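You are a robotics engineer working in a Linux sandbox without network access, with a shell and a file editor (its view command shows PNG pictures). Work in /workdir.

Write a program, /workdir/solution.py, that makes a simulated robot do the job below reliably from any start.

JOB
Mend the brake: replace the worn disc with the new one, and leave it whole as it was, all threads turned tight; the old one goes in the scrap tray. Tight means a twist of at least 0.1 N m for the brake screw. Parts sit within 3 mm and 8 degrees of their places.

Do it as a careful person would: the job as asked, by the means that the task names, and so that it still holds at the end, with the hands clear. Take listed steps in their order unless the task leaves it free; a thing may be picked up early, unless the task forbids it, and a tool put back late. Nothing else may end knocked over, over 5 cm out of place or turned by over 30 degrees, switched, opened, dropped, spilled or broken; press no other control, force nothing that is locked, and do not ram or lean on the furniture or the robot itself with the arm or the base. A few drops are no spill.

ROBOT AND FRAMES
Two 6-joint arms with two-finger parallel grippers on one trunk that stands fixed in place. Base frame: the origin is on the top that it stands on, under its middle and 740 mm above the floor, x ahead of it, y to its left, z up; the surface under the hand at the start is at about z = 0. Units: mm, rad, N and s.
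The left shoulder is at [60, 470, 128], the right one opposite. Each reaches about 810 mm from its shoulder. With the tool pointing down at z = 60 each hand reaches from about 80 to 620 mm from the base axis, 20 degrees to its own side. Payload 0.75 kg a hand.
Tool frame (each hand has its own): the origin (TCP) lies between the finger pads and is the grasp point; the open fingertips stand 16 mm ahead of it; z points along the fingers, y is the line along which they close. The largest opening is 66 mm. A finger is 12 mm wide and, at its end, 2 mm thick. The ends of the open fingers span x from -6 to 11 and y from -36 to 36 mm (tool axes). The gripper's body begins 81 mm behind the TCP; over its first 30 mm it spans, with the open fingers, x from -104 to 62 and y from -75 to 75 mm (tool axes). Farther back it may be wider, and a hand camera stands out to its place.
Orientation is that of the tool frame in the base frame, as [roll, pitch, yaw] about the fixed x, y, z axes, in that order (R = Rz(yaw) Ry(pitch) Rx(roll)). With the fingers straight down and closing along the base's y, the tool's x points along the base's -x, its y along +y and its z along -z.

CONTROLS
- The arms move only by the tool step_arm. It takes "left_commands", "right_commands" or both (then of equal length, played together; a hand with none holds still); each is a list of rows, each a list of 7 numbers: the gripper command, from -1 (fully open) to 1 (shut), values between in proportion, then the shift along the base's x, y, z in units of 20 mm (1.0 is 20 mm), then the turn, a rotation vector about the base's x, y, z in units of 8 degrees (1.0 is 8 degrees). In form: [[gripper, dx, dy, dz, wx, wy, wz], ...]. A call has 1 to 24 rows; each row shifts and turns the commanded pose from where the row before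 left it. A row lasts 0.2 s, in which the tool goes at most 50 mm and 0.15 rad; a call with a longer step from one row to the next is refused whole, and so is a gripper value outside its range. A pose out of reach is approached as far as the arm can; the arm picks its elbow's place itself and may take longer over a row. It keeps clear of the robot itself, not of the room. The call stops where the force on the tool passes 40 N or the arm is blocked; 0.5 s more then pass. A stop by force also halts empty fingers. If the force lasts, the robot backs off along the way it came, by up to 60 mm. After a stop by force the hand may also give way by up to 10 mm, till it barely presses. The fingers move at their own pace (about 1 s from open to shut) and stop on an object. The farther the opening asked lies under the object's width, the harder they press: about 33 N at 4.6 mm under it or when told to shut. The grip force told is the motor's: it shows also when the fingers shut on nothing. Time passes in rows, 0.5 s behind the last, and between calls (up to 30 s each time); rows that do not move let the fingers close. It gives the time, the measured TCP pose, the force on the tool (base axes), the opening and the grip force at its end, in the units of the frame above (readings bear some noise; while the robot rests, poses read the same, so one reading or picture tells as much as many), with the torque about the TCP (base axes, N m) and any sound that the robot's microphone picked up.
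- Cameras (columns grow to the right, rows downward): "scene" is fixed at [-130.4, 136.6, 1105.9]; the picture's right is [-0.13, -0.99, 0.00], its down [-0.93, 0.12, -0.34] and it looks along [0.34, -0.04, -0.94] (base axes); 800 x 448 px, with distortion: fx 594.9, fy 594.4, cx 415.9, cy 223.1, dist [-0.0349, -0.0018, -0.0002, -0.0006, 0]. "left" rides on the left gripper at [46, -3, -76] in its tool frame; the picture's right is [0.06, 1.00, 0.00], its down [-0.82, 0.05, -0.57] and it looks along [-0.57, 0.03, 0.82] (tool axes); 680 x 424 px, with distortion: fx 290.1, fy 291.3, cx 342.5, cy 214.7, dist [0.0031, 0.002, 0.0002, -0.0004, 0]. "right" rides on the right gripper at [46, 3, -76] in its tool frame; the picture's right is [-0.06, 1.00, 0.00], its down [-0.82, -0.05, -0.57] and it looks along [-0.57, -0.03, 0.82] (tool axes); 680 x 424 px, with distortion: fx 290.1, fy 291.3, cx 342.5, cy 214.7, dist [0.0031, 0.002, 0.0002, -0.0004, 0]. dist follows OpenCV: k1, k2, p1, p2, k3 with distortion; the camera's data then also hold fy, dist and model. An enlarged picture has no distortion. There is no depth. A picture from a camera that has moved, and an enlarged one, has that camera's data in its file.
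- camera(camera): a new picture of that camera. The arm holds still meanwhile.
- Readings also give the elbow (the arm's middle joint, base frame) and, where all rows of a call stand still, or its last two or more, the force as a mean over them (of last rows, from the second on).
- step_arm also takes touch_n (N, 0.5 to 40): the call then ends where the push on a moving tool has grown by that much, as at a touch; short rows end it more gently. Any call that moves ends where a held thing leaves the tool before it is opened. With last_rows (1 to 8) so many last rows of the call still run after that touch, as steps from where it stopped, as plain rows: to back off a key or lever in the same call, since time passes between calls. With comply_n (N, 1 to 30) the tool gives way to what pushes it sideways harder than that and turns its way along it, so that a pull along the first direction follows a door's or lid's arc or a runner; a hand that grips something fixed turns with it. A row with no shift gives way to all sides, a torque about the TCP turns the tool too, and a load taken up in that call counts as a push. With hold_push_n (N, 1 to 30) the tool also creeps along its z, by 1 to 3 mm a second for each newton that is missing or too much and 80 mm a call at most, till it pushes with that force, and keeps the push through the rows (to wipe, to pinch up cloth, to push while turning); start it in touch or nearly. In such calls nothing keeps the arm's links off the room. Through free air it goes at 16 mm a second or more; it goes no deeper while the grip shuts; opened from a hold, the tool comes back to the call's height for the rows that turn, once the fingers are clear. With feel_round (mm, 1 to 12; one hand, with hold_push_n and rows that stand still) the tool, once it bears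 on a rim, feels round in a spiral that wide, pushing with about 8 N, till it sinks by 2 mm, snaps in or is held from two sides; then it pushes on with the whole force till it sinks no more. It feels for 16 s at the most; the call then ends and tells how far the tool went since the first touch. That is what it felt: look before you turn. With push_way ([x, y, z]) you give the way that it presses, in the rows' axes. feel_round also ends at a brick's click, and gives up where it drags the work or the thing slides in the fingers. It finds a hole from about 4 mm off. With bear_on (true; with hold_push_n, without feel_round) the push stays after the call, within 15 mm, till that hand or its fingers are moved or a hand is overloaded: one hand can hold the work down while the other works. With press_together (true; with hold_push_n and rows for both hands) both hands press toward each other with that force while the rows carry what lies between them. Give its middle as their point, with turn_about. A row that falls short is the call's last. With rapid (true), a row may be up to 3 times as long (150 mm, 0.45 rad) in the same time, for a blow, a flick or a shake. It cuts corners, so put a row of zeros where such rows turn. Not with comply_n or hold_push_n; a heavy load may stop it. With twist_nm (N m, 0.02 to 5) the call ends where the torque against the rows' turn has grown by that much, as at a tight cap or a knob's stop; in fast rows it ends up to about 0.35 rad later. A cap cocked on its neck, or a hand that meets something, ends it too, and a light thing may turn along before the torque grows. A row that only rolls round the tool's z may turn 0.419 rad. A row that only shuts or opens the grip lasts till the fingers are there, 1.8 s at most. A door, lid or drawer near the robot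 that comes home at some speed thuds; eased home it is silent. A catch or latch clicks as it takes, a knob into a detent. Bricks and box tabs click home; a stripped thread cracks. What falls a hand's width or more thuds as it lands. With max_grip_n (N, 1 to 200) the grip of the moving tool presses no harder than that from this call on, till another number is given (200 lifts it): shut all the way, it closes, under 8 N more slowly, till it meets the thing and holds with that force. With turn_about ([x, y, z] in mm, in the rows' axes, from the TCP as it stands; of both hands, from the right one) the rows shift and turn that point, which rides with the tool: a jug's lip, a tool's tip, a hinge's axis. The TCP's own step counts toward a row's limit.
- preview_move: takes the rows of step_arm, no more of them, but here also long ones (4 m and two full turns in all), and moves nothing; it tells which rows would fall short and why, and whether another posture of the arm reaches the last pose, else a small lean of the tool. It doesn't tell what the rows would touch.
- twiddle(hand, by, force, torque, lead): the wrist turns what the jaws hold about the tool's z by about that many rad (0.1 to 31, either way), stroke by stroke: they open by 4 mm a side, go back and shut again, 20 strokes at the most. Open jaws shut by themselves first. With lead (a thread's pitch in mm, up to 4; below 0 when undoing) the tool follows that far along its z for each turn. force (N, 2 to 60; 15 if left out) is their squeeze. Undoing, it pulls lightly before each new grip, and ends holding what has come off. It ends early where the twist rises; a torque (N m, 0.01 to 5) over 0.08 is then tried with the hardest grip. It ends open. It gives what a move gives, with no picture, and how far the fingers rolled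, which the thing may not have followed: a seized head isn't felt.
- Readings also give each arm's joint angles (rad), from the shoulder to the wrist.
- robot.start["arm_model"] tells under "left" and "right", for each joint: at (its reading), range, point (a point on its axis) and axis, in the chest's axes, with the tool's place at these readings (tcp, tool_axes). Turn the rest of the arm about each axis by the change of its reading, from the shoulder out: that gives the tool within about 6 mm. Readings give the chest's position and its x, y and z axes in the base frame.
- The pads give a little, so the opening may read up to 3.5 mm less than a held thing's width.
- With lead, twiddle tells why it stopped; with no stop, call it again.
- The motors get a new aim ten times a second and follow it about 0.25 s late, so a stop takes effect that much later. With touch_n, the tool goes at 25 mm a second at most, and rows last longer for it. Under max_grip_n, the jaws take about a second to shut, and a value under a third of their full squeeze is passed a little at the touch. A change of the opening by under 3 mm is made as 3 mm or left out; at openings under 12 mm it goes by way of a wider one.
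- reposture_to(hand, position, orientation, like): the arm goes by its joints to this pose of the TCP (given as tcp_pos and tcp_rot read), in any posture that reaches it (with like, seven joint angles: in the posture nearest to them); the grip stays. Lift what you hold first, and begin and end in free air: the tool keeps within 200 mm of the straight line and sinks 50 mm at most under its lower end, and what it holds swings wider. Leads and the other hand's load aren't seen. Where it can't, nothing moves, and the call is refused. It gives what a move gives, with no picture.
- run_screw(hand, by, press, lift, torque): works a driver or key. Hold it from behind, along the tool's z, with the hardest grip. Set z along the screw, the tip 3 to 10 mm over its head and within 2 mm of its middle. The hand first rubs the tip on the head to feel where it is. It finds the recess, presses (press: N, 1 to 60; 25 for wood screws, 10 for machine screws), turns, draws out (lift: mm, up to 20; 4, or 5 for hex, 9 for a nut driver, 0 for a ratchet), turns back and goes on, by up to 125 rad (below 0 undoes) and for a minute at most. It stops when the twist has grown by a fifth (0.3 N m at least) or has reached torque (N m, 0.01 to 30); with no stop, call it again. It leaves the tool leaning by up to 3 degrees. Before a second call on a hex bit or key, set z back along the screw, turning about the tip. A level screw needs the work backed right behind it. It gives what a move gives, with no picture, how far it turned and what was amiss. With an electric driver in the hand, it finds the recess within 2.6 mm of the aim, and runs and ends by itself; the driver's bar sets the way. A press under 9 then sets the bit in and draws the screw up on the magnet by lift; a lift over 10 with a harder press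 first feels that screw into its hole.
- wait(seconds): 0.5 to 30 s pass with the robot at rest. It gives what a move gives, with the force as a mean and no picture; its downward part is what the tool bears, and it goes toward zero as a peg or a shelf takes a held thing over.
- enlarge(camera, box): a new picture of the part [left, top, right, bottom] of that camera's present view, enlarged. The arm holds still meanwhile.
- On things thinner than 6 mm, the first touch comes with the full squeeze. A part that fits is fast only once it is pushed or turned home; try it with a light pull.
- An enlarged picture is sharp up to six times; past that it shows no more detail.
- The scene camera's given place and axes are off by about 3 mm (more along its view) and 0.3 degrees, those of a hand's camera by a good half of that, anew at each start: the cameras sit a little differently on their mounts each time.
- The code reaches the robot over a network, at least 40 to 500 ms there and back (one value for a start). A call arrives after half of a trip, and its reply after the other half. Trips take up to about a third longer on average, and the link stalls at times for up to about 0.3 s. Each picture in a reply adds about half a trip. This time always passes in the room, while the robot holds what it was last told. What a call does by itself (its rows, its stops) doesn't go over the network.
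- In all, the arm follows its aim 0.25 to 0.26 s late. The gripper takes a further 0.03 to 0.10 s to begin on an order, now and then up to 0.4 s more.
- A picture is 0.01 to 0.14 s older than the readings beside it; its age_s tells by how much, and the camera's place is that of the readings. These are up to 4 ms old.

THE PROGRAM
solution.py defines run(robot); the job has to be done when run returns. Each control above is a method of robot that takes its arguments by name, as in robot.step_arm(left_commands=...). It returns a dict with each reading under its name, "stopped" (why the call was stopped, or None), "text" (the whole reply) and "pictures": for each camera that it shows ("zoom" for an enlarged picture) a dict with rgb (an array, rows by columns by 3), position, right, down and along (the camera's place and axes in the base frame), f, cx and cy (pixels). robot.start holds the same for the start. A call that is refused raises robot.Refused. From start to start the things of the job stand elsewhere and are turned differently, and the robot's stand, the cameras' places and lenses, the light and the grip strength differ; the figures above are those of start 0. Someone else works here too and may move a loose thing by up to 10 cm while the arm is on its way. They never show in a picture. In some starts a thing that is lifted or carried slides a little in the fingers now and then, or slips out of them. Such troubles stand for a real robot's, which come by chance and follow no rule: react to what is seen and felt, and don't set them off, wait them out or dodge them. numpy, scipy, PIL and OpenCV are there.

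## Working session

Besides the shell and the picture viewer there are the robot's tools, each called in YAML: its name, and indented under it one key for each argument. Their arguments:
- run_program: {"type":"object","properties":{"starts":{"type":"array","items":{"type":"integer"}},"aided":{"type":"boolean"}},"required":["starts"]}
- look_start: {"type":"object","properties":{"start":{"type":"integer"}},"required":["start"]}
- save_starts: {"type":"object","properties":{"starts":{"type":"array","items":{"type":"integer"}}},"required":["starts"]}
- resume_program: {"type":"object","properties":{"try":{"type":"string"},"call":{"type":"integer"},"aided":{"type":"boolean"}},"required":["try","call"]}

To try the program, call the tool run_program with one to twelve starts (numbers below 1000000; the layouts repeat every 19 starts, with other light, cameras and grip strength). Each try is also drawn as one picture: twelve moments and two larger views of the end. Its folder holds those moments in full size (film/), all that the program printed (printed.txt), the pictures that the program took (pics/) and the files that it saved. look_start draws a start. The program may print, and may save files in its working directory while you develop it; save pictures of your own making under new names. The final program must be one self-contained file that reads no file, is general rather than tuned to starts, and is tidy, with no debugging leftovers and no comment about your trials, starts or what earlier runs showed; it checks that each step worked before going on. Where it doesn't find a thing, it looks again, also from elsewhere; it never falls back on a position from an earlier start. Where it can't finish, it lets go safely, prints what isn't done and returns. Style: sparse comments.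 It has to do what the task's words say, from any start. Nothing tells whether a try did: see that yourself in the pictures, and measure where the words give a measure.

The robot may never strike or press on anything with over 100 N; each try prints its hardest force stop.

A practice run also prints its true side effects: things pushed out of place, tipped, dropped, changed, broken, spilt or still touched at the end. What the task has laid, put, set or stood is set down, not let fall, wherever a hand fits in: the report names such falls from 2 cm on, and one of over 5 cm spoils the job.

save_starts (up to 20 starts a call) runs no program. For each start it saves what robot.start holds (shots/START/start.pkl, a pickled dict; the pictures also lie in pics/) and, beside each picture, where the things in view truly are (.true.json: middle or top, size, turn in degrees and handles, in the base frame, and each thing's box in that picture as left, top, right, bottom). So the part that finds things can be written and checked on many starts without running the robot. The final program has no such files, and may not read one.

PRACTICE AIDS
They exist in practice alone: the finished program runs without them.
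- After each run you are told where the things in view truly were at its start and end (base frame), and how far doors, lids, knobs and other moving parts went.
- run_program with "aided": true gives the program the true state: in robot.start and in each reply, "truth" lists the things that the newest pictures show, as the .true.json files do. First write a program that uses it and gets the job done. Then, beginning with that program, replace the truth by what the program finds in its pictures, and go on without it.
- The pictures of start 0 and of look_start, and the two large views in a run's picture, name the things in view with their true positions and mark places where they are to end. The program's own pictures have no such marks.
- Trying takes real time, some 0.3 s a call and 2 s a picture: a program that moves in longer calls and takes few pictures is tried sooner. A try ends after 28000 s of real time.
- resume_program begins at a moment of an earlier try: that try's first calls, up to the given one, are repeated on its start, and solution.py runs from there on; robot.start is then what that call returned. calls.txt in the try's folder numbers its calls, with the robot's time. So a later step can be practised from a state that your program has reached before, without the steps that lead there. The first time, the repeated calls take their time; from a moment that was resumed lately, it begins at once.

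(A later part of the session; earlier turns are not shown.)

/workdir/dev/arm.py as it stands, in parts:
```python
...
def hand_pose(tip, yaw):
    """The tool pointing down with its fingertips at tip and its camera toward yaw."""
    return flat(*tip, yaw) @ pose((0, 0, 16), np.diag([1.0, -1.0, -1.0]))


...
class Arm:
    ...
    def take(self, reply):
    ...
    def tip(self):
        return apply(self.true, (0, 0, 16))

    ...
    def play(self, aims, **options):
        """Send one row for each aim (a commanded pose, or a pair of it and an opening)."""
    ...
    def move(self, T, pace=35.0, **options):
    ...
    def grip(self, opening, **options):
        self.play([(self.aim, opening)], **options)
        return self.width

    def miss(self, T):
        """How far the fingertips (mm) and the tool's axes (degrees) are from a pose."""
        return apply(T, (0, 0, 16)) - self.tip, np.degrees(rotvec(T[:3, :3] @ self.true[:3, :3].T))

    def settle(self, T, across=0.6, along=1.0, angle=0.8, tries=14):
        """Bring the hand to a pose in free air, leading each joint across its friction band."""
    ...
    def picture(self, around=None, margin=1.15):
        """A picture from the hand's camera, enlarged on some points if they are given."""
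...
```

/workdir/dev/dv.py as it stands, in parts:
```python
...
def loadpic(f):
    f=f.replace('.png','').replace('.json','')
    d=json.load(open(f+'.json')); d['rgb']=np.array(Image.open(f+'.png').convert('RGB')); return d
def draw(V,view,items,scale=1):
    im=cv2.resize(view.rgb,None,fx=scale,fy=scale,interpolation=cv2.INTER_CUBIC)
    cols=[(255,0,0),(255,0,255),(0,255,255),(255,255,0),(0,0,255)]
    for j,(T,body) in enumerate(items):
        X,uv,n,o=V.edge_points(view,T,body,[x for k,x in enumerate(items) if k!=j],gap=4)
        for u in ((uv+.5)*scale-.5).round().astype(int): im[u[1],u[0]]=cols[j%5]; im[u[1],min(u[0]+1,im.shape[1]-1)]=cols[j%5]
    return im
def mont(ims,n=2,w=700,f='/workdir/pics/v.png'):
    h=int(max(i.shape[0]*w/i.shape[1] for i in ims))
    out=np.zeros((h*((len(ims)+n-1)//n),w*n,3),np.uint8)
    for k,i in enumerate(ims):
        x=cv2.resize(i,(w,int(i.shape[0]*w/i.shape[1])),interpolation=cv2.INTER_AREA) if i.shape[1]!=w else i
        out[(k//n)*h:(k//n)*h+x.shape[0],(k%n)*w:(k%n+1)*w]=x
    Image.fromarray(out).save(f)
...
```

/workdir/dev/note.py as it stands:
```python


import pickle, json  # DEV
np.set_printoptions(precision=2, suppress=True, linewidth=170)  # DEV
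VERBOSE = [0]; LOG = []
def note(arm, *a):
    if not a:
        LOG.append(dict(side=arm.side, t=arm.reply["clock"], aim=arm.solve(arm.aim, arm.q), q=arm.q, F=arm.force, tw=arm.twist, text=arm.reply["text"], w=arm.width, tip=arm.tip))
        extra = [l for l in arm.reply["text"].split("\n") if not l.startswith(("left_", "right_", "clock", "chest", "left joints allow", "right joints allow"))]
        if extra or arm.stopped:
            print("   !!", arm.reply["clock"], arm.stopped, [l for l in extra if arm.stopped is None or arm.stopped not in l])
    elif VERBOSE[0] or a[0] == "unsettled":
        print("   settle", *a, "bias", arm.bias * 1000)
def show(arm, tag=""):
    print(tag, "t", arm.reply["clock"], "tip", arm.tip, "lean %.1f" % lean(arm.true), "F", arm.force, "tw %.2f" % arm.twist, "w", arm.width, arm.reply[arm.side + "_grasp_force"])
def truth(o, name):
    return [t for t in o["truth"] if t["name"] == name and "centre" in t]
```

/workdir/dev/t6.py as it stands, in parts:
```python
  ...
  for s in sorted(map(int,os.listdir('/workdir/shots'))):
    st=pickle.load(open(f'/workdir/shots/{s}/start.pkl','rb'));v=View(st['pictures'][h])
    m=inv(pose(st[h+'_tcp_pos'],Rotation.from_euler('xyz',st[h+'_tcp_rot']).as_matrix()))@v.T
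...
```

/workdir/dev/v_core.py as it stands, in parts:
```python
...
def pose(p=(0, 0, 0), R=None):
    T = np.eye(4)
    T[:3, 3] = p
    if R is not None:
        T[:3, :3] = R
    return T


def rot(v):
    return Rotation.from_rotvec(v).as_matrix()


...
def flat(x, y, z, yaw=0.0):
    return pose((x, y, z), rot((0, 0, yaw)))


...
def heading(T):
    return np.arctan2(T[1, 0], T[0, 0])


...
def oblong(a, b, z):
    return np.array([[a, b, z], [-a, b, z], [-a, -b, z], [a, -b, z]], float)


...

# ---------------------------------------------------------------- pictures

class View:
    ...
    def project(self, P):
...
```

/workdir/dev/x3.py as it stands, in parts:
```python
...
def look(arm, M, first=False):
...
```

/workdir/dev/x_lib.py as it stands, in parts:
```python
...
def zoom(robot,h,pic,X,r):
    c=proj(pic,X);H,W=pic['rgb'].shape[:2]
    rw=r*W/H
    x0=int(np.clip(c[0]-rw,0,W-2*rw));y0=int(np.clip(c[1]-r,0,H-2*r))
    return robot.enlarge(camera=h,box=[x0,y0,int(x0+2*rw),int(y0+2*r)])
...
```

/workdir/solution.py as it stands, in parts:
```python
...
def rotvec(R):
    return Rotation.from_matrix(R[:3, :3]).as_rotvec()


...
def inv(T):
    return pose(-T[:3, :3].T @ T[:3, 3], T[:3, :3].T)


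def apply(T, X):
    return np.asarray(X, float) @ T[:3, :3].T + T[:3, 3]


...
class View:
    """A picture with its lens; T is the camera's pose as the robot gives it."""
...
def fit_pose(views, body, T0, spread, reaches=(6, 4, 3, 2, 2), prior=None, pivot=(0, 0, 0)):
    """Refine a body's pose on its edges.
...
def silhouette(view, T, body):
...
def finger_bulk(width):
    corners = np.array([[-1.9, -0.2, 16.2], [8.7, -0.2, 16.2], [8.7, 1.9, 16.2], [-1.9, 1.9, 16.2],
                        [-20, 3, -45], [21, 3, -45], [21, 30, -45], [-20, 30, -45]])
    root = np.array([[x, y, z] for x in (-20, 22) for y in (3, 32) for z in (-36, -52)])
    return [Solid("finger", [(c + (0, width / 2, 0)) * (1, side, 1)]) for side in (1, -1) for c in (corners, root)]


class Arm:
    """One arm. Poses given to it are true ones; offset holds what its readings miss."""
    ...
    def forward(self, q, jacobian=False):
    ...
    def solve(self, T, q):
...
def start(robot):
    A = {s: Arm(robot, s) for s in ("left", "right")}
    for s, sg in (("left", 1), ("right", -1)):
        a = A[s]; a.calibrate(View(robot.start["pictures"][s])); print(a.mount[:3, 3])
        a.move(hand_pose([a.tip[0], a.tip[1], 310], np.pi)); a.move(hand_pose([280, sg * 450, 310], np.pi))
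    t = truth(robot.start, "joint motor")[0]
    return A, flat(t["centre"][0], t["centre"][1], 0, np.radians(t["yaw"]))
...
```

```bash
cd /workdir; ls runs/018_start1/pics/*.png | tail -5; cat > dev/t7.py <<'E'
import sys; sys.path.insert(0,'/workdir/dev')
from dv import *
import types
V=types.ModuleType('V'); exec(open('/workdir/solution.py').read(),V.__dict__)
off,bias,mount,aim,M=pickle.load(open('/workdir/runs/017_start1/state.pkl','rb'))
class R: start=pickle.load(open('/workdir/shots/1/start.pkl','rb'))
a=V.Arm(R,'right'); m0=a.mount.copy()
ims=[]
for f in sorted(glob.glob('/workdir/runs/017_start1/pics/0[24]*zoom.png'))[:4]+sorted(glob.glob('/workdir/runs/018_start1/pics/*zoom.png'))[-4:]:
    v=V.View(loadpic(f))
    read=v.T@V.inv(m0); q=a.solve(read,a.solve(aim,a.q)); C=a.forward(q+off)@mount
    v.blind=cv2.dilate(V.silhouette(v,V.inv(mount),V.finger_bulk(10)),np.ones((7,7)))
    T,s,c=V.fit_pose([(v,C,[])],V.WHOLE,M,(2,2,1,.5,.5,8),(40,30,20,14,10,6,4,3,2),pivot=(34,0,100))
    E=V.inv(M)@T
    print(f[-25:],'q6 %.3f'%q[5],'%.2f'%s,c,V.apply(E,[34,0,100])-[34,0,100],np.degrees(V.rotvec(E)))
    ims.append(draw(V,v,[(V.inv(C)@T,V.WHOLE)]))
mont(ims,4,380)
E
python3 dev/t7.py
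```

```text
runs/018_start1/pics/029_zoom.png
runs/018_start1/pics/047_zoom.png
runs/018_start1/pics/063_zoom.png
runs/018_start1/pics/099_zoom.png
runs/018_start1/pics/135_zoom.png
_start1/pics/025_zoom.png q6 0.294 0.59 155 [-0.82  0.64 -2.34] [ 0.33 -0.04  0.17]
_start1/pics/028_zoom.png q6 0.294 0.72 186 [-0.76  0.63 -2.28] [ 0.35 -0.04  0.16]
_start1/pics/042_zoom.png q6 -0.785 0.62 133 [-0.39 -0.1   0.49] [ 0.2  -0.75  0.11]
_start1/pics/045_zoom.png q6 -0.791 0.55 104 [-0.17 -0.4   0.41] [ 0.28 -0.48  0.  ]
_start1/pics/047_zoom.png q6 -0.407 0.71 92 [-0.63  0.07  1.05] [ 0.1  -0.46  0.97]
_start1/pics/063_zoom.png q6 0.145 0.52 106 [-0.38 -0.04  0.61] [ 0.08 -0.69 -1.71]
_start1/pics/099_zoom.png q6 0.554 0.78 208 [-0.32  0.03  0.2 ] [-0.01 -0.01  0.15]
_start1/pics/135_zoom.png q6 0.163 0.48 101 [-0.6  -0.01  0.61] [ 0.06 -0.8  -1.6 ]
```

View /workdir/pics/v.png

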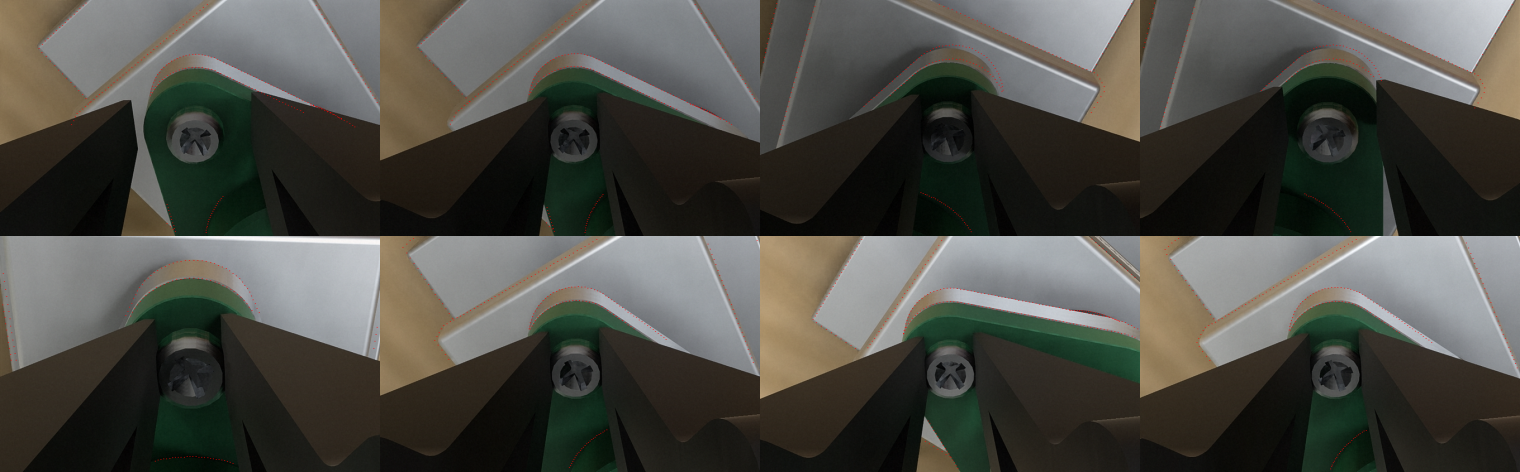

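```bash
cd /workdir; cat > dev/x4.py <<'E'
def resume(robot, run, side):
    st = pickle.load(open("/workdir/shots/%s/start.pkl" % run[1], "rb"))
    now = robot.start
    robot.start = st
    a = Arm(robot, side)
    a.take(now)
    return a
def run(robot):
    a = resume(robot, (0, 1), "right")
    a.offset, a.bias, a.mount, a.aim, M = pickle.load(open("/workdir/runs/017_start1/state.pkl", "rb"))
    a.opening = 0
    q0 = a.q[5]
    f = open("log.txt", "w")
    def roll(d):
        a.play([a.aim @ flat(0, 0, 0, d)])
        r = robot.camera(camera="right")
        s = min(truth(r, "brake screw"), key=lambda t: t["centre"][1]); h = truth(r, "green magnet housing")[0]
        print("%+.0f: hand %.1f screw %.0f z %s hous %.0f tw %.2f w %.1f" % (np.sign(d), -np.degrees(a.q[5] - q0), s["yaw"] + 100, s["foot_top_z"], h["yaw"] + 100, a.twist, a.width), file=f, flush=True)
    for k in range(12): roll(-0.035)
    for k in range(22): roll(0.035)
    for k in range(26): roll(-0.035)
E
cat dev/v_core.py dev/arm.py dev/note.py dev/x3.py dev/x4.py > solution.py
```

```text
(no output)
```

resume_program:
  try: "017_start1"
  call: 24
  aided: true

```text
start 1: the program ran to its end; ended at 82 s after 120 calls; force stops 0; side effects: br screw1 is still touched; picture: runs/019_start1/film.png
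truly, at the start (base frame, mm): joint motor middle [253.0, -59.0, 52.0], turned -100.0 degrees; new disc middle [9.0, 98.0, 10.0], turned -153.0 degrees; pressure plate middle [253.0, -59.0, 88.0], turned -100.0 degrees; green magnet housing middle [253.0, -59.0, 102.0], turned -100.0 degrees; brake screw middle [259.0, -26.0, 96.0], turned -100.0 degrees; brake screw middle [248.0, -93.0, 96.0], turned -100.0 degrees; scrap tray top [133.0, -247.0, 4.0], turned -110.0 degrees; brake leaflet middle [470.0, 19.0, 133.0], turned -83.0 degrees; cross screwdriver middle [205.0, 253.0, 24.0], turned -78.0 degrees; scrap tray middle [133.0, -247.0, 15.0], turned -110.0 degrees; repair board middle [127.0, 236.0, 9.0], turned -78.0 degrees
truly, at the end (base frame, mm): joint motor middle [253.0, -59.0, 52.0], turned -100.0 degrees; new disc middle [9.0, 98.0, 10.0], turned -153.0 degrees; pressure plate middle [253.0, -59.0, 88.0], turned -100.0 degrees; green magnet housing middle [253.0, -59.0, 102.0], turned -100.0 degrees; brake screw middle [259.0, -26.0, 96.0], turned -99.0 degrees; brake screw middle [248.0, -93.0, 96.0], turned -84.0 degrees; worn disc middle [253.0, -59.0, 80.0], turned -100.0 degrees; scrap tray top [133.0, -247.0, 4.0], turned -110.0 degrees; scrap tray middle [133.0, -247.0, 15.0], turned -110.0 degrees; brake leaflet middle [470.0, 19.0, 133.0], turned -83.0 degrees; repair board middle [127.0, 236.0, 9.0], turned -78.0 degrees; cross screwdriver middle [205.0, 253.0, 24.0], turned -78.0 degrees; red hose plug middle [147.0, 692.0, 16.0], turned 0.0 degrees
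```

```bash
cd /workdir; d=$(ls -d runs/*/ | tail -1); sed 's/ z \[88.0, 103.0\]//; s/hous 0//' ${d}log.txt | paste - - 
```

```text
-1: hand 1.6 screw 0  tw 0.12 w 8.9	-1: hand 3.7 screw 0  tw 0.06 w 9.1
-1: hand 5.4 screw 0  tw 0.10 w 9.1	-1: hand 7.3 screw 0  tw 0.12 w 8.9
-1: hand 9.4 screw 1  tw 0.15 w 8.9	-1: hand 11.3 screw 1  tw 0.13 w 8.9
-1: hand 13.5 screw 2  tw 0.11 w 8.9	-1: hand 15.4 screw 4  tw 0.11 w 8.9
-1: hand 17.5 screw 6  tw 0.11 w 8.9	-1: hand 19.6 screw 8  tw 0.06 w 8.9
-1: hand 21.5 screw 10  tw 0.12 w 8.9	-1: hand 23.7 screw 12  tw 0.03 w 8.9
+1: hand 22.2 screw 11  tw -0.05 w 8.9	+1: hand 20.3 screw 9  tw -0.04 w 8.9
+1: hand 18.6 screw 7  tw -0.09 w 8.9	+1: hand 16.3 screw 5  tw -0.14 w 8.9
+1: hand 14.5 screw 4  tw -0.09 w 8.9	+1: hand 12.4 screw 2  tw -0.11 w 8.9
+1: hand 10.7 screw 0  tw -0.17 w 8.9	+1: hand 8.3 screw -1  tw -0.16 w 8.9
+1: hand 6.5 screw -3  tw -0.17 w 9.1	+1: hand 4.3 screw -4  tw -0.18 w 9.1
+1: hand 2.7 screw -5  tw -0.19 w 9.1	+1: hand 0.5 screw -6  tw -0.21 w 9.1
+1: hand -1.6 screw -8  tw -0.21 w 9.1	+1: hand -3.5 screw -9  tw -0.23 w 9.1
+1: hand -5.7 screw -9  tw -0.17 w 9.1	+1: hand -7.6 screw -10  tw -0.24 w 9.3
+1: hand -9.6 screw -11  tw -0.22 w 8.9	+1: hand -11.8 screw -11  tw -0.16 w 8.9
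+1: hand -13.5 screw -11  tw -0.18 w 9.1	+1: hand -15.8 screw -11  tw -0.16 w 9.1
+1: hand -17.6 screw -11  tw -0.16 w 9.1	+1: hand -19.9 screw -11  tw -0.12 w 9.1
-1: hand -18.6 screw -11  tw 0.07 w 9.1	-1: hand -16.8 screw -11  tw 0.14 w 9.1
-1: hand -14.7 screw -11  tw 0.09 w 9.1	-1: hand -12.9 screw -11  tw 0.10 w 8.9
-1: hand -10.8 screw -11  tw 0.09 w 8.9	-1: hand -8.5 screw -11  tw 0.03 w 9.3
-1: hand -6.8 screw -11  tw 0.06 w 9.1	-1: hand -4.5 screw -11  tw 0.07 w 9.1
-1: hand -2.8 screw -11  tw 0.12 w 9.1	-1: hand -1.0 screw -11  tw 0.14 w 8.9
-1: hand 1.7 screw -11  tw 0.15 w 8.9	-1: hand 3.4 screw -11  tw 0.18 w 8.9
-1: hand 5.1 screw -10  tw 0.17 w 8.9	-1: hand 7.6 screw -8  tw 0.17 w 8.9
-1: hand 9.8 screw -6  tw 0.15 w 8.9	-1: hand 11.6 screw -5  tw 0.15 w 8.9
-1: hand 13.5 screw -3  tw 0.17 w 8.9	-1: hand 15.8 screw -1  tw 0.15 w 8.9
-1: hand 17.5 screw 1  tw 0.12 w 8.9	-1: hand 19.8 screw 3  tw 0.13 w 8.9
-1: hand 21.6 screw 5  tw 0.14 w 8.9	-1: hand 23.8 screw 7  tw 0.08 w 8.9
-1: hand 25.7 screw 9  tw 0.07 w 8.9	-1: hand 28.2 screw 12  tw 0.06 w 8.9
-1: hand 30.1 screw 14  tw 0.10 w 8.9	-1: hand 31.9 screw 16  tw 0.10 w 8.9
```

```bash
cd /workdir
sed -n 46,59p runs/017_start1/calls.txt | paste - - - -; cat > dev/x4.py <<'E'
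def resume(robot, run, side):
    st = pickle.load(open("/workdir/shots/%s/start.pkl" % run[1], "rb"))
    now = robot.start
    robot.start = st
    a = Arm(robot, side)
    a.take(now)
    return a
def run(robot):
    a = resume(robot, (0, 1), "right")
    a.offset, a.bias, a.mount, a.aim, M = pickle.load(open("/workdir/runs/017_start1/state.pkl", "rb"))
    f = open("log.txt", "w")
    a.grip(22)
    def tilted(z, yaw=np.pi, tilt=np.radians(20)):
        return pose([M[0, 3], M[1, 3], z], rot([0, tilt, 0])) @ hand_pose((0, 0, 0), yaw) @ pose([1.8, 0, 0]) @ pose([-2, 0, 0])
    a.move(pose([0, 0, 30]) @ a.true); a.grip(54); a.move(tilted(150)); look(a, M); a.move(tilted(120)); a.settle(tilted(101.5), 1, 1, 2); a.grip(0)
    pickle.dump((a.offset, a.bias, a.mount, a.aim, M), open("state.pkl", "wb"))
    def go(d):
        a.play([pose(d) @ a.aim])
        r = robot.camera(camera="right")
        s = truth(r, "joint motor")[0]
        print(d, "tip", a.tip, "F", a.force, "motor", s["centre"], s["yaw"], s["tilt"], s["foot_top_z"], a.width, file=f, flush=True)
    go([0, 0, 0])
    for k in range(12): go([-5, 0, 0])
    for k in range(3): go([5, 0, 0])
    for k in range(3): go([0, 0, 4])
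    for k in range(12): go([5, 0, 0])
E
cat dev/v_core.py dev/arm.py dev/note.py dev/x3.py dev/x4.py > solution.py
```

```text
46 41.6 s step_arm	47 42.4 s step_arm	48 43.2 s step_arm	49 44.0 s step_arm
50 45.2 s step_arm	51 45.3 s camera	52 46.4 s step_arm	53 47.4 s step_arm
54 48.4 s step_arm	55 49.5 s step_arm	56 50.5 s step_arm	57 51.5 s step_arm
58 52.9 s step_arm	59 53.0 s enlarge		
```

resume_program:
  try: "017_start1"
  call: 24
  aided: true

```text
start 1: the program ran to its end; ended at 67 s after 74 calls; force stops 0; side effects: none; picture: runs/020_start1/film.png
truly, at the start (base frame, mm): joint motor middle [253.0, -59.0, 52.0], turned -100.0 degrees; new disc middle [9.0, 98.0, 10.0], turned -153.0 degrees; pressure plate middle [253.0, -59.0, 88.0], turned -100.0 degrees; green magnet housing middle [253.0, -59.0, 102.0], turned -100.0 degrees; brake screw middle [259.0, -26.0, 96.0], turned -100.0 degrees; brake screw middle [248.0, -93.0, 96.0], turned -100.0 degrees; scrap tray top [133.0, -247.0, 4.0], turned -110.0 degrees; brake leaflet middle [470.0, 19.0, 133.0], turned -83.0 degrees; cross screwdriver middle [205.0, 253.0, 24.0], turned -78.0 degrees; scrap tray middle [133.0, -247.0, 15.0], turned -110.0 degrees; repair board middle [127.0, 236.0, 9.0], turned -78.0 degrees
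truly, at the end (base frame, mm): joint motor middle [207.0, -47.0, 52.0], turned -56.0 degrees; new disc middle [9.0, 98.0, 10.0], turned -153.0 degrees; pressure plate middle [207.0, -47.0, 88.0], turned -56.0 degrees; green magnet housing middle [207.0, -47.0, 102.0], turned -56.0 degrees; brake screw middle [188.0, -19.0, 96.0], turned -56.0 degrees; brake screw middle [227.0, -75.0, 96.0], turned -56.0 degrees; scrap tray top [133.0, -247.0, 4.0], turned -110.0 degrees; brake leaflet middle [470.0, 19.0, 133.0], turned -83.0 degrees; scrap tray middle [133.0, -247.0, 15.0], turned -110.0 degrees; repair board middle [127.0, 236.0, 9.0], turned -78.0 degrees; cross screwdriver middle [205.0, 253.0, 24.0], turned -78.0 degrees; red hose plug middle [147.0, 692.0, 16.0], turned 0.0 degrees
look 0.80 517 change [ 1.2   0.27 -0.08] [ 1.13 -0.11 -0.38] [ 1.14 -0.03  0.4  -1.95 -1.5   1.76]
   !! 50.1 stopped in row 1 (right hand): the held thing left the tool; the commanded pose is now the measured one []
```

```bash
cd /workdir; d=$(ls -d runs/*/ | tail -1); cat ${d}log.txt 
```

```text
[0, 0, 0] tip [253.46 -58.85 101.02] F [-0.35 -2.49  5.72] motor [253.0, -59.0, 52.0] -100.0 0 [0.0, 104.0] 37.2
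[-5, 0, 0] tip [253.49 -58.89 100.92] F [6.8 7.1 9.5] motor [253.0, -59.0, 52.0] -100.0 0 [0.0, 104.0] 37.2
[-5, 0, 0] tip [253.51 -58.97 101.04] F [9.4 9.4 9.4] motor [253.0, -59.0, 52.0] -100.0 0 [0.0, 104.0] 37.4
[-5, 0, 0] tip [253.53 -59.02 101.15] F [12.2 11.   8.3] motor [253.0, -59.0, 52.0] -100.0 0 [0.0, 104.0] 37.4
[-5, 0, 0] tip [253.46 -59.42 101.07] F [15.7 12.5  8.8] motor [253.0, -60.0, 52.0] -100.0 0 [0.0, 104.0] 37.4
[-5, 0, 0] tip [253.33 -59.87 101.28] F [16.4 14.6  8. ] motor [253.0, -60.0, 52.0] -100.0 0 [0.0, 105.0] 37.4
[-5, 0, 0] tip [253.15 -60.59 101.5 ] F [18.6 15.1  7.8] motor [253.0, -60.0, 53.0] -100.0 1 [0.0, 105.0] 37.4
[-5, 0, 0] tip [252.26 -61.02 102.31] F [19.9 14.8  7.6] motor [253.0, -61.0, 53.0] -100.0 1 [0.0, 107.0] 37.4
[-5, 0, 0] tip [250.25 -61.58 103.43] F [21.4 14.4  8.6] motor [252.0, -61.0, 54.0] -100.0 2 [0.0, 109.0] 37.6
[-5, 0, 0] tip [246.48 -61.88 105.04] F [20.5 13.   9.6] motor [250.0, -61.0, 56.0] -100.0 4 [-1.0, 112.0] 37.6
[-5, 0, 0] tip [241.46 -62.09 106.95] F [20.2 12.1 11.5] motor [247.0, -61.0, 58.0] -99.0 6 [-1.0, 117.0] 37.6
[-5, 0, 0] tip [235.36 -60.69 108.16] F [19. 11. 13.] motor [244.0, -60.0, 60.0] -98.0 8 [-1.0, 121.0] 37.6
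[-5, 0, 0] tip [224.7  -58.68 109.84] F [15.3 11.6 15.3] motor [237.0, -57.0, 62.0] -95.0 12 [-1.0, 125.0] 37.8
[5, 0, 0] tip [177.98 -52.01 102.8 ] F [-2.8 -6.1 -1.7] motor [207.0, -47.0, 52.0] -56.0 0 [0.0, 104.0] 0.0
[5, 0, 0] tip [178.83 -51.08 104.29] F [-4.6 -6.4 -0.6] motor [207.0, -47.0, 52.0] -56.0 0 [0.0, 104.0] 0.0
[5, 0, 0] tip [178.85 -50.44 104.28] F [-5.5 -2.6  0.2] motor [207.0, -47.0, 52.0] -56.0 0 [0.0, 104.0] 0.0
[0, 0, 4] tip [179.11 -50.41 104.78] F [-4.5 -3.7 -1. ] motor [207.0, -47.0, 52.0] -56.0 0 [0.0, 104.0] 0.0
[0, 0, 4] tip [183.78 -50.16 108.58] F [-3.2 -3.6 -1.9] motor [207.0, -47.0, 52.0] -56.0 0 [0.0, 104.0] 0.0
[0, 0, 4] tip [184.68 -51.2  110.47] F [-1.5 -2.4 -1.8] motor [207.0, -47.0, 52.0] -56.0 0 [0.0, 104.0] 0.0
[5, 0, 0] tip [189.53 -50.81 114.17] F [-3.3 -6.  -1.7] motor [207.0, -47.0, 52.0] -56.0 0 [0.0, 104.0] 0.0
[5, 0, 0] tip [194.78 -50.16 116.88] F [-3.9 -5.6 -2.1] motor [207.0, -47.0, 52.0] -56.0 0 [0.0, 104.0] 0.0
[5, 0, 0] tip [199.98 -50.51 116.57] F [-3.6 -5.9 -0.8] motor [207.0, -47.0, 52.0] -56.0 0 [0.0, 104.0] 0.0
[5, 0, 0] tip [205.19 -50.66 116.57] F [-3.9 -7.  -1.2] motor [207.0, -47.0, 52.0] -56.0 0 [0.0, 104.0] 0.0
[5, 0, 0] tip [210.28 -50.41 115.87] F [-4.  -6.8 -1.4] motor [207.0, -47.0, 52.0] -56.0 0 [0.0, 104.0] 0.0
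[5, 0, 0] tip [214.37 -49.96 115.87] F [-5.  -6.1 -0.9] motor [207.0, -47.0, 52.0] -56.0 0 [0.0, 104.0] 0.0
[5, 0, 0] tip [219.68 -50.61 115.97] F [-5.1 -7.  -1.6] motor [207.0, -47.0, 52.0] -56.0 0 [0.0, 104.0] 0.0
[5, 0, 0] tip [224.67 -50.14 116.07] F [-5.1 -6.9 -0.8] motor [207.0, -47.0, 52.0] -56.0 0 [0.0, 104.0] 0.0
[5, 0, 0] tip [229.66 -50.07 116.17] F [-6.  -7.7 -1.3] motor [207.0, -47.0, 52.0] -56.0 0 [0.0, 104.0] 0.0
[5, 0, 0] tip [234.74 -49.82 115.37] F [-4.6 -6.9 -0.9] motor [207.0, -47.0, 52.0] -56.0 0 [0.0, 104.0] 0.0
[5, 0, 0] tip [239.73 -49.45 115.37] F [-5.2 -6.2 -1.4] motor [207.0, -47.0, 52.0] -56.0 0 [0.0, 104.0] 0.0
[5, 0, 0] tip [244.52 -49.29 115.27] F [-5.1 -7.6 -1.7] motor [207.0, -47.0, 52.0] -56.0 0 [0.0, 104.0] 0.0
```

```bash
cd /workdir
cat > dev/x4.py <<'E'
def resume(robot, run, side):
    st = pickle.load(open("/workdir/shots/%s/start.pkl" % run[1], "rb"))
    now = robot.start
    robot.start = st
    a = Arm(robot, side)
    a.take(now)
    return a
def run(robot):
    a = resume(robot, (0, 1), "right")
    a.offset, a.bias, a.mount, a.aim, M = pickle.load(open("/workdir/runs/017_start1/state.pkl", "rb"))
    f = open("log.txt", "w")
    S = apply(M, [34, 0, 0]); yaw = heading(M)
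    def at(z, turn): return hand_pose([S[0], S[1], z], yaw + np.radians(turn)) @ pose([-0.7, 0, 0])
    a.grip(15)
    a.settle(at(100, -35), 0.6, 0.5)
    near = apply(M, oblong(15, 15, 100) + [34, 0, 0])
    for k in range(16):
        A = a.aim; rows = []
        for n in range(2):
            rows += [(A, 0)] + [(A @ flat(0, 0, 0, -0.407 * i), 0) for i in (1, 2, 3)] + [(A @ flat(0, 0, 0, -0.407 * 3), 15)] + [(A @ flat(0, 0, 0, -0.407 * i), 15) for i in (2, 1, 0)]
        a.play(rows)
        r = robot.camera(camera="right")
        s = min(truth(r, "brake screw"), key=lambda t: t["centre"][1]); h = truth(r, "green magnet housing")[0]
        print(a.reply["clock"], a.miss(at(100, -35))[0], s["centre"], s["yaw"] + 100, s["tilt"], s["foot_top_z"], "h", h["yaw"] + 100, "w", a.width, file=f, flush=True)
    a.picture(near)
    pickle.dump((a.offset, a.bias, a.mount, a.aim, M), open("state.pkl", "wb"))
E
cat dev/v_core.py dev/arm.py dev/note.py dev/x3.py dev/x4.py > solution.py
```

```text
(no output)
```

resume_program:
  try: "017_start1"
  call: 24
  aided: true

```text
start 1: the program ran to its end; ended at 109 s after 37 calls; force stops 0; side effects: br magnet is still touched; picture: runs/021_start1/film.png
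truly, at the start (base frame, mm): joint motor middle [253.0, -59.0, 52.0], turned -100.0 degrees; new disc middle [9.0, 98.0, 10.0], turned -153.0 degrees; pressure plate middle [253.0, -59.0, 88.0], turned -100.0 degrees; green magnet housing middle [253.0, -59.0, 102.0], turned -100.0 degrees; brake screw middle [259.0, -26.0, 96.0], turned -100.0 degrees; brake screw middle [248.0, -93.0, 96.0], turned -100.0 degrees; scrap tray top [133.0, -247.0, 4.0], turned -110.0 degrees; brake leaflet middle [470.0, 19.0, 133.0], turned -83.0 degrees; cross screwdriver middle [205.0, 253.0, 24.0], turned -78.0 degrees; scrap tray middle [133.0, -247.0, 15.0], turned -110.0 degrees; repair board middle [127.0, 236.0, 9.0], turned -78.0 degrees
truly, at the end (base frame, mm): joint motor middle [253.0, -59.0, 52.0], turned -100.0 degrees; new disc middle [9.0, 98.0, 10.0], turned -153.0 degrees; pressure plate middle [253.0, -59.0, 88.0], turned -100.0 degrees; green magnet housing middle [253.0, -59.0, 102.0], turned -100.0 degrees; brake screw middle [248.0, -93.0, 100.0], turned -177.0 degrees; worn disc middle [253.0, -59.0, 80.0], turned -100.0 degrees; scrap tray top [133.0, -247.0, 4.0], turned -110.0 degrees; scrap tray middle [133.0, -247.0, 15.0], turned -110.0 degrees; brake leaflet middle [470.0, 19.0, 133.0], turned -83.0 degrees; repair board middle [127.0, 236.0, 9.0], turned -78.0 degrees; cross screwdriver middle [205.0, 253.0, 24.0], turned -78.0 degrees; red hose plug middle [147.0, 692.0, 16.0], turned 0.0 degrees
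```

```bash
cd /workdir; d=$(ls -d runs/*/ | tail -1); cat ${d}log.txt 
```

```text
32.5 [-0.55 -0.76  0.01] [248.0, -93.0, 96.0] 109.0 0 [89.0, 104.0] h 0.0 w 14.4
37.6 [-0.5  -1.36 -0.77] [248.0, -93.0, 96.0] 209.0 0 [89.0, 104.0] h 0.0 w 15.2
42.7 [-0.83 -1.25 -0.28] [248.0, -93.0, 97.0] -46.0 0 [89.0, 104.0] h 0.0 w 14.6
47.8 [-0.43 -0.83 -0.08] [248.0, -93.0, 97.0] 59.0 0 [90.0, 105.0] h 0.0 w 14.6
53.0 [-0.07 -1.21  0.04] [248.0, -93.0, 97.0] 173.0 0 [90.0, 105.0] h 0.0 w 14.4
57.7 [-0.62 -0.89 -0.58] [248.0, -93.0, 98.0] 268.0 0 [90.0, 105.0] h 0.0 w 14.4
62.9 [-0.4  -0.78  0.03] [248.0, -93.0, 98.0] 26.0 0 [90.0, 105.0] h 0.0 w 14.6
68.2 [-0.39 -1.04  0.03] [248.0, -93.0, 98.0] 133.0 0 [91.0, 106.0] h 0.0 w 14.4
73.3 [-0.5  -0.58  0.03] [248.0, -93.0, 99.0] 252.0 0 [91.0, 106.0] h 0.0 w 14.6
78.5 [-0.52 -1.13  0.02] [248.0, -93.0, 99.0] 2.0 0 [91.0, 106.0] h 0.0 w 14.4
83.6 [-0.6  -0.78  0.03] [248.0, -93.0, 99.0] 116.0 0 [92.0, 107.0] h 0.0 w 14.6
88.6 [-0.51 -0.84  0.02] [248.0, -93.0, 100.0] 221.0 0 [92.0, 107.0] h 0.0 w 15.4
93.7 [-0.41 -0.59  0.02] [248.0, -93.0, 100.0] -22.0 0 [92.0, 107.0] h 0.0 w 14.6
98.5 [-0.73 -1.03 -0.68] [248.0, -93.0, 100.0] 76.0 0 [92.0, 107.0] h 0.0 w 14.6
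103.7 [-0.04 -1.42  0.16] [248.0, -93.0, 100.0] 194.0 0 [92.0, 107.0] h 0.0 w 14.6
108.4 [-0.49 -1.14  0.13] [248.0, -93.0, 100.0] -77.0 0 [92.0, 107.0] h 0.0 w 14.6
```

```bash
cd /workdir
cat > dev/x5.py <<'E'

import re
def rows_for(a, poses):
    rows, last = [], a.aim
    for T in poses:
        rows.append([-1.0, *((T[:3, 3] - last[:3, 3]) / 20), *(np.degrees(rotvec(T[:3, :3] @ last[:3, :3].T)) / 8)])
        last = T
    return [[float(x) for x in r] for r in rows]
def run(robot):
    A = {s: Arm(robot, s) for s in ("left", "right")}
    for s, sg in (("left", 1), ("right", -1)):
        a = A[s]; a.move(hand_pose([a.tip[0], a.tip[1], 310], np.pi)); a.move(hand_pose([280, sg * 450, 310], np.pi))
    f = open("log.txt", "w")
    for s, sg in (("left", -1), ("right", 1)):
        a = A[s]
        for z in (20, 100, 180, 260):
            line = []
            for r in (190, 230, 270, 320, 380, 440, 500):
                q = a.solve(hand_pose([60 + r, -sg * 470, z], np.pi), a.q)
                P = [a.forward(np.r_[sg * k * 0.15, q[1:]]) for k in range(0, 11)]
                t = robot.preview_move(**{s + "_commands": rows_for(a, P)})["text"]
                m = re.search(r"\(row (\d+): (.*?); short by ([\d.]+) mm and ([\d.]+)", t)
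                line.append("%5.2f:%s" % (q[1], "ok  " if not m else "%.2f" % ((int(m[1]) - 1) * 0.15 - float(m[4])) + ("" if "body" in m[2] else "*")))
            print(s, "%3d" % z, *line, file=f, flush=True)
    print(a.points, a.axes, a.home, a.zero, file=f)
E
cat dev/v_core.py dev/arm.py dev/note.py dev/x5.py > solution.py
```

```text
(no output)
```

run_program:
  starts: [1]

```text
start 1: the program ran to its end; ended at 13 s after 60 calls; force stops 0; side effects: none; picture: runs/022_start1/film.png
truly, at the start (base frame, mm): joint motor middle [253.0, -59.0, 52.0], turned -100.0 degrees; new disc middle [9.0, 98.0, 10.0], turned -153.0 degrees; pressure plate middle [253.0, -59.0, 88.0], turned -100.0 degrees; green magnet housing middle [253.0, -59.0, 102.0], turned -100.0 degrees; brake screw middle [259.0, -26.0, 96.0], turned -100.0 degrees; brake screw middle [248.0, -93.0, 96.0], turned -100.0 degrees; scrap tray top [133.0, -247.0, 4.0], turned -110.0 degrees; brake leaflet middle [470.0, 19.0, 133.0], turned -83.0 degrees; cross screwdriver middle [205.0, 253.0, 24.0], turned -78.0 degrees; scrap tray middle [133.0, -247.0, 15.0], turned -110.0 degrees; repair board middle [127.0, 236.0, 9.0], turned -78.0 degrees
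truly, at the end (base frame, mm): joint motor middle [253.0, -59.0, 52.0], turned -100.0 degrees; new disc middle [9.0, 98.0, 10.0], turned -153.0 degrees; pressure plate middle [253.0, -59.0, 88.0], turned -100.0 degrees; green magnet housing middle [253.0, -59.0, 102.0], turned -100.0 degrees; scrap tray top [133.0, -247.0, 4.0], turned -110.0 degrees; cross screwdriver middle [205.0, 253.0, 24.0], turned -78.0 degrees; scrap tray middle [133.0, -247.0, 15.0], turned -110.0 degrees; repair board middle [127.0, 236.0, 9.0], turned -78.0 degrees; red hose plug middle [147.0, 692.0, 16.0], turned 0.0 degrees; green hose plug middle [106.0, 692.0, 16.0], turned 0.0 degrees
```

```bash
cd /workdir; d=$(ls -d runs/*/ | tail -1); cat ${d}log.txt 
```

```text
left  20 -0.32:1.11 -0.18:1.11 -0.06:1.13  0.09:1.13  0.25:1.13  0.42:1.13  0.60:1.13
left 100 -0.50:1.11 -0.35:1.11 -0.21:1.13 -0.05:1.13  0.13:1.13  0.32:1.13  0.53:1.13
left 180 -0.56:1.11 -0.42:1.11 -0.29:1.13 -0.12:1.13  0.07:1.13  0.28:1.13  0.53:1.13
left 260 -0.54:1.11 -0.41:1.11 -0.28:1.13 -0.12:1.13  0.09:1.13  0.32:1.13  0.83:0.13*
right  20 -0.32:1.34 -0.18:1.34 -0.06:1.34  0.08:1.34  0.25:1.36  0.42:1.34  0.60:1.35
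right 100 -0.50:1.34 -0.35:1.34 -0.21:1.34 -0.06:1.34  0.13:1.34  0.32:1.34  0.53:1.35
right 180 -0.56:1.34 -0.42:1.34 -0.29:1.34 -0.12:1.34  0.07:1.34  0.28:1.34  0.53:1.35
right 260 -0.54:1.34 -0.41:1.34 -0.28:1.34 -0.12:1.34  0.08:1.36  0.32:1.34  0.75:1.35
[[  60.19 -469.88   80.1 ]
 [  60.19 -469.88  128.1 ]
 [  86.18 -440.17  431.4 ]
 [ 210.42 -297.72  496.8 ]
 [ 272.59 -226.49  529.5 ]
 [ 271.09 -227.99  424.8 ]] [[ 0.    0.    1.  ]
 [-0.75  0.66  0.  ]
 [-0.75  0.66  0.  ]
 [ 0.62  0.71  0.33]
 [-0.75  0.66  0.  ]
 [-0.01 -0.01 -1.  ]] [[  -1.     -0.     -0.01  269.89]
 [  -0.      1.     -0.01 -229.29]
 [   0.01   -0.01   -1.    329.8 ]
 [   0.      0.      0.      1.  ]] [ 0.85 -0.07  1.3   0.    1.92  0.85]
```

```bash
cd /workdir; python3 - <<'E'
s=open('dev/x5.py').read()
s=s[:s.index('    for s, sg in (("left", -1), ("right", 1)):\n        a = A[s]\n        for z in')]
s+='''    def short(t): return t.replace(" hand would fall short:", "").replace("the arm would meet the robot's", "").replace("no clear posture reaches the last pose from here", "none")[:150]
    for s, sg in (("left", -1), ("right", 1)):
        a = A[s]
        q = a.solve(hand_pose([60 + 440, -sg * 470, 100], np.pi), a.q)
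        for q6 in (0, -1, 1):
            P = [a.forward(np.r_[sg * k, q[1:5], q6]) for k in np.r_[0.5, np.arange(1.0, 1.45, 0.02)]]
            print(s, q6, "sweep", short(robot.preview_move(**{s + "_commands": rows_for(a, P)})["text"]), file=f)
        for k in np.arange(1.1, 1.5, 0.04):
            P = [a.forward(np.r_[sg * k, q[1:5], 0]) for k in (0.5, k)]
            print(s, "%.2f" % k, short(robot.preview_move(**{s + "_commands": rows_for(a, P)})["text"]), file=f)
        P = [hand_pose([x, 0, 100], np.pi) for x in range(300, 150, -10)]
        print(s, "line", short(robot.preview_move(**{s + "_commands": rows_for(a, P)})["text"]), file=f)
'''
open('dev/x5.py','w').write(s)
E
cat dev/v_core.py dev/arm.py dev/note.py dev/x5.py > solution.py
```

```text
(no output)
```

run_program:
  starts: [1]

```text
start 1: the program ran to its end; ended at 10 s after 32 calls; force stops 0; side effects: none; picture: runs/023_start1/film.png
truly, at the start (base frame, mm): joint motor middle [253.0, -59.0, 52.0], turned -100.0 degrees; new disc middle [9.0, 98.0, 10.0], turned -153.0 degrees; pressure plate middle [253.0, -59.0, 88.0], turned -100.0 degrees; green magnet housing middle [253.0, -59.0, 102.0], turned -100.0 degrees; brake screw middle [259.0, -26.0, 96.0], turned -100.0 degrees; brake screw middle [248.0, -93.0, 96.0], turned -100.0 degrees; scrap tray top [133.0, -247.0, 4.0], turned -110.0 degrees; brake leaflet middle [470.0, 19.0, 133.0], turned -83.0 degrees; cross screwdriver middle [205.0, 253.0, 24.0], turned -78.0 degrees; scrap tray middle [133.0, -247.0, 15.0], turned -110.0 degrees; repair board middle [127.0, 236.0, 9.0], turned -78.0 degrees
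truly, at the end (base frame, mm): joint motor middle [253.0, -59.0, 52.0], turned -100.0 degrees; new disc middle [9.0, 98.0, 10.0], turned -153.0 degrees; pressure plate middle [253.0, -59.0, 88.0], turned -100.0 degrees; green magnet housing middle [253.0, -59.0, 102.0], turned -100.0 degrees; scrap tray top [133.0, -247.0, 4.0], turned -110.0 degrees; cross screwdriver middle [205.0, 253.0, 24.0], turned -78.0 degrees; scrap tray middle [133.0, -247.0, 15.0], turned -110.0 degrees; repair board middle [127.0, 236.0, 9.0], turned -78.0 degrees; red hose plug middle [147.0, 692.0, 16.0], turned 0.0 degrees
```

```bash
cd /workdir; d=$(ls -d runs/*/ | tail -1); cat ${d}log.txt 
```

```text
left 0 sweep left row 9, 10, 11, 12, 13, 14, 15, 16, 17, 18, 19, 20, 21, 22, 23, 24 (row 9:  body; short by 3.0 mm and 0.0 rad; none)
left -1 sweep left row 9, 10, 11, 12, 13, 14, 15, 16, 17, 18, 19, 20, 21, 22, 23, 24 (row 9:  body; short by 4.0 mm and 0.017 rad; none)
left 1 sweep left row 10, 11, 12, 13, 14, 15, 16, 17, 18, 19, 20, 21, 22, 23, 24 (row 10:  body; short by 9.0 mm and 0.017 rad; none)
left 1.10 every row is in reach
left 1.14 left row 2 (row 2:  body; short by 4.0 mm and 0.017 rad; none; it does with the tool turned by [-0.087, 0.244, 0.0] rad about the base axes)
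left 1.18 left row 2 (row 2:  body; short by 23.0 mm and 0.052 rad; none; it does with the tool turned by [-0.105, 0.244, 0.0] rad about the base axes)
left 1.22 left row 2 (row 2:  body; short by 41.0 mm and 0.087 rad; none; it does with the tool turned by [0.087, 0.244, 0.0] rad about the base axes)
left 1.26 left row 2 (row 2:  body; short by 58.0 mm and 0.14 rad; none; it does with the tool turned by [-0.244, 0.471, 0.0] rad about the base axes)
left 1.30 left row 2 (row 2:  body; short by 77.0 mm and 0.192 rad; none; it does with the tool turned by [0.14, 0.506, 0.0] rad about the base axes)
left 1.34 left row 2 (row 2:  body; short by 94.0 mm and 0.227 rad; none; it does with the tool turned by [0.122, 0.506, 0.0] rad about the base axes)
left 1.38 left row 2 (row 2:  body; short by 111.0 mm and 0.262 rad; none)
left 1.42 left row 2 (row 2:  body; short by 128.0 mm and 0.297 rad; none)
left 1.46 left row 2 (row 2:  body; short by 144.0 mm and 0.332 rad; none)
left line left row 14, 15 (row 14:  body; short by 4.0 mm and 0.0 rad; none; it does with the tool turned by [-0.192, 0.192, 0.0] rad about the base axes)
right 0 sweep right row 20, 21, 22, 23, 24 (row 20:  body; short by 8.0 mm and 0.017 rad; none; it does with the tool turned by [0.035, 0.262, 0.0] rad about the ba
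right -1 sweep right row 20, 21, 22, 23, 24 (row 20:  body; short by 7.0 mm and 0.017 rad; none; it does with the tool turned by [-0.017, 0.262, 0.0] rad about the b
right 1 sweep right row 20, 21, 22, 23, 24 (row 20:  body; short by 10.0 mm and 0.017 rad; none; it does with the tool turned by [0.087, 0.244, 0.0] rad about the b
right 1.10 every row is in reach
right 1.14 every row is in reach
right 1.18 every row is in reach
right 1.22 every row is in reach
right 1.26 every row is in reach
right 1.30 every row is in reach
right 1.34 every row is in reach
right 1.38 right row 2 (row 2:  body; short by 18.0 mm and 0.035 rad; none; it does with the tool turned by [-0.14, 0.209, 0.0] rad about the base axes)
right 1.42 right row 2 (row 2:  body; short by 37.0 mm and 0.087 rad; none; it does with the tool turned by [-0.157, 0.209, 0.0] rad about the base axes)
right 1.46 right row 2 (row 2:  body; short by 55.0 mm and 0.122 rad; none; it does with the tool turned by [0.035, 0.262, 0.0] rad about the base axes)
right line right row 14, 15 (row 14:  body; short by 4.0 mm and 0.0 rad; none; it does with the tool turned by [-0.192, 0.192, 0.0] rad about the base axes)
```

```bash
cd /workdir
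python3 - <<'E'
import sys; sys.path.insert(0,'dev')
from dv import *
import v_core as V
ims=[]
for s in (3,6,14,12,4,18):
    v=V.View(pickle.load(open(f'shots/{s}/start.pkl','rb'))['pictures']['scene'])
    xs=np.arange(600,-200,-1.6); ys=np.arange(640,-640,-1.6)
    X=np.stack([*np.meshgrid(xs,ys,indexing='ij'),np.zeros((len(xs),len(ys)))],-1)
    uv=v.project(V.apply(V.inv(v.T),X.reshape(-1,3))).reshape(len(xs),len(ys),2).astype(np.float32)
    im=cv2.remap(v.rgb,uv,None,cv2.INTER_LINEAR)
    for x in range(-100,600,100): cv2.line(im,(0,int((600-x)/1.6)),(12,int((600-x)/1.6)),(255,255,0)); cv2.putText(im,str(x),(14,int((600-x)/1.6)+4),0,.4,(255,255,0))
    for y in range(-600,601,200): cv2.putText(im,str(y),(int((640-y)/1.6)-12,12),0,.4,(255,255,0))
    cv2.putText(im,str(s),(740,480),0,1,(0,255,255),2)
    ims.append(im)
mont(ims,2,720)
E
```

```text
(no output)
```

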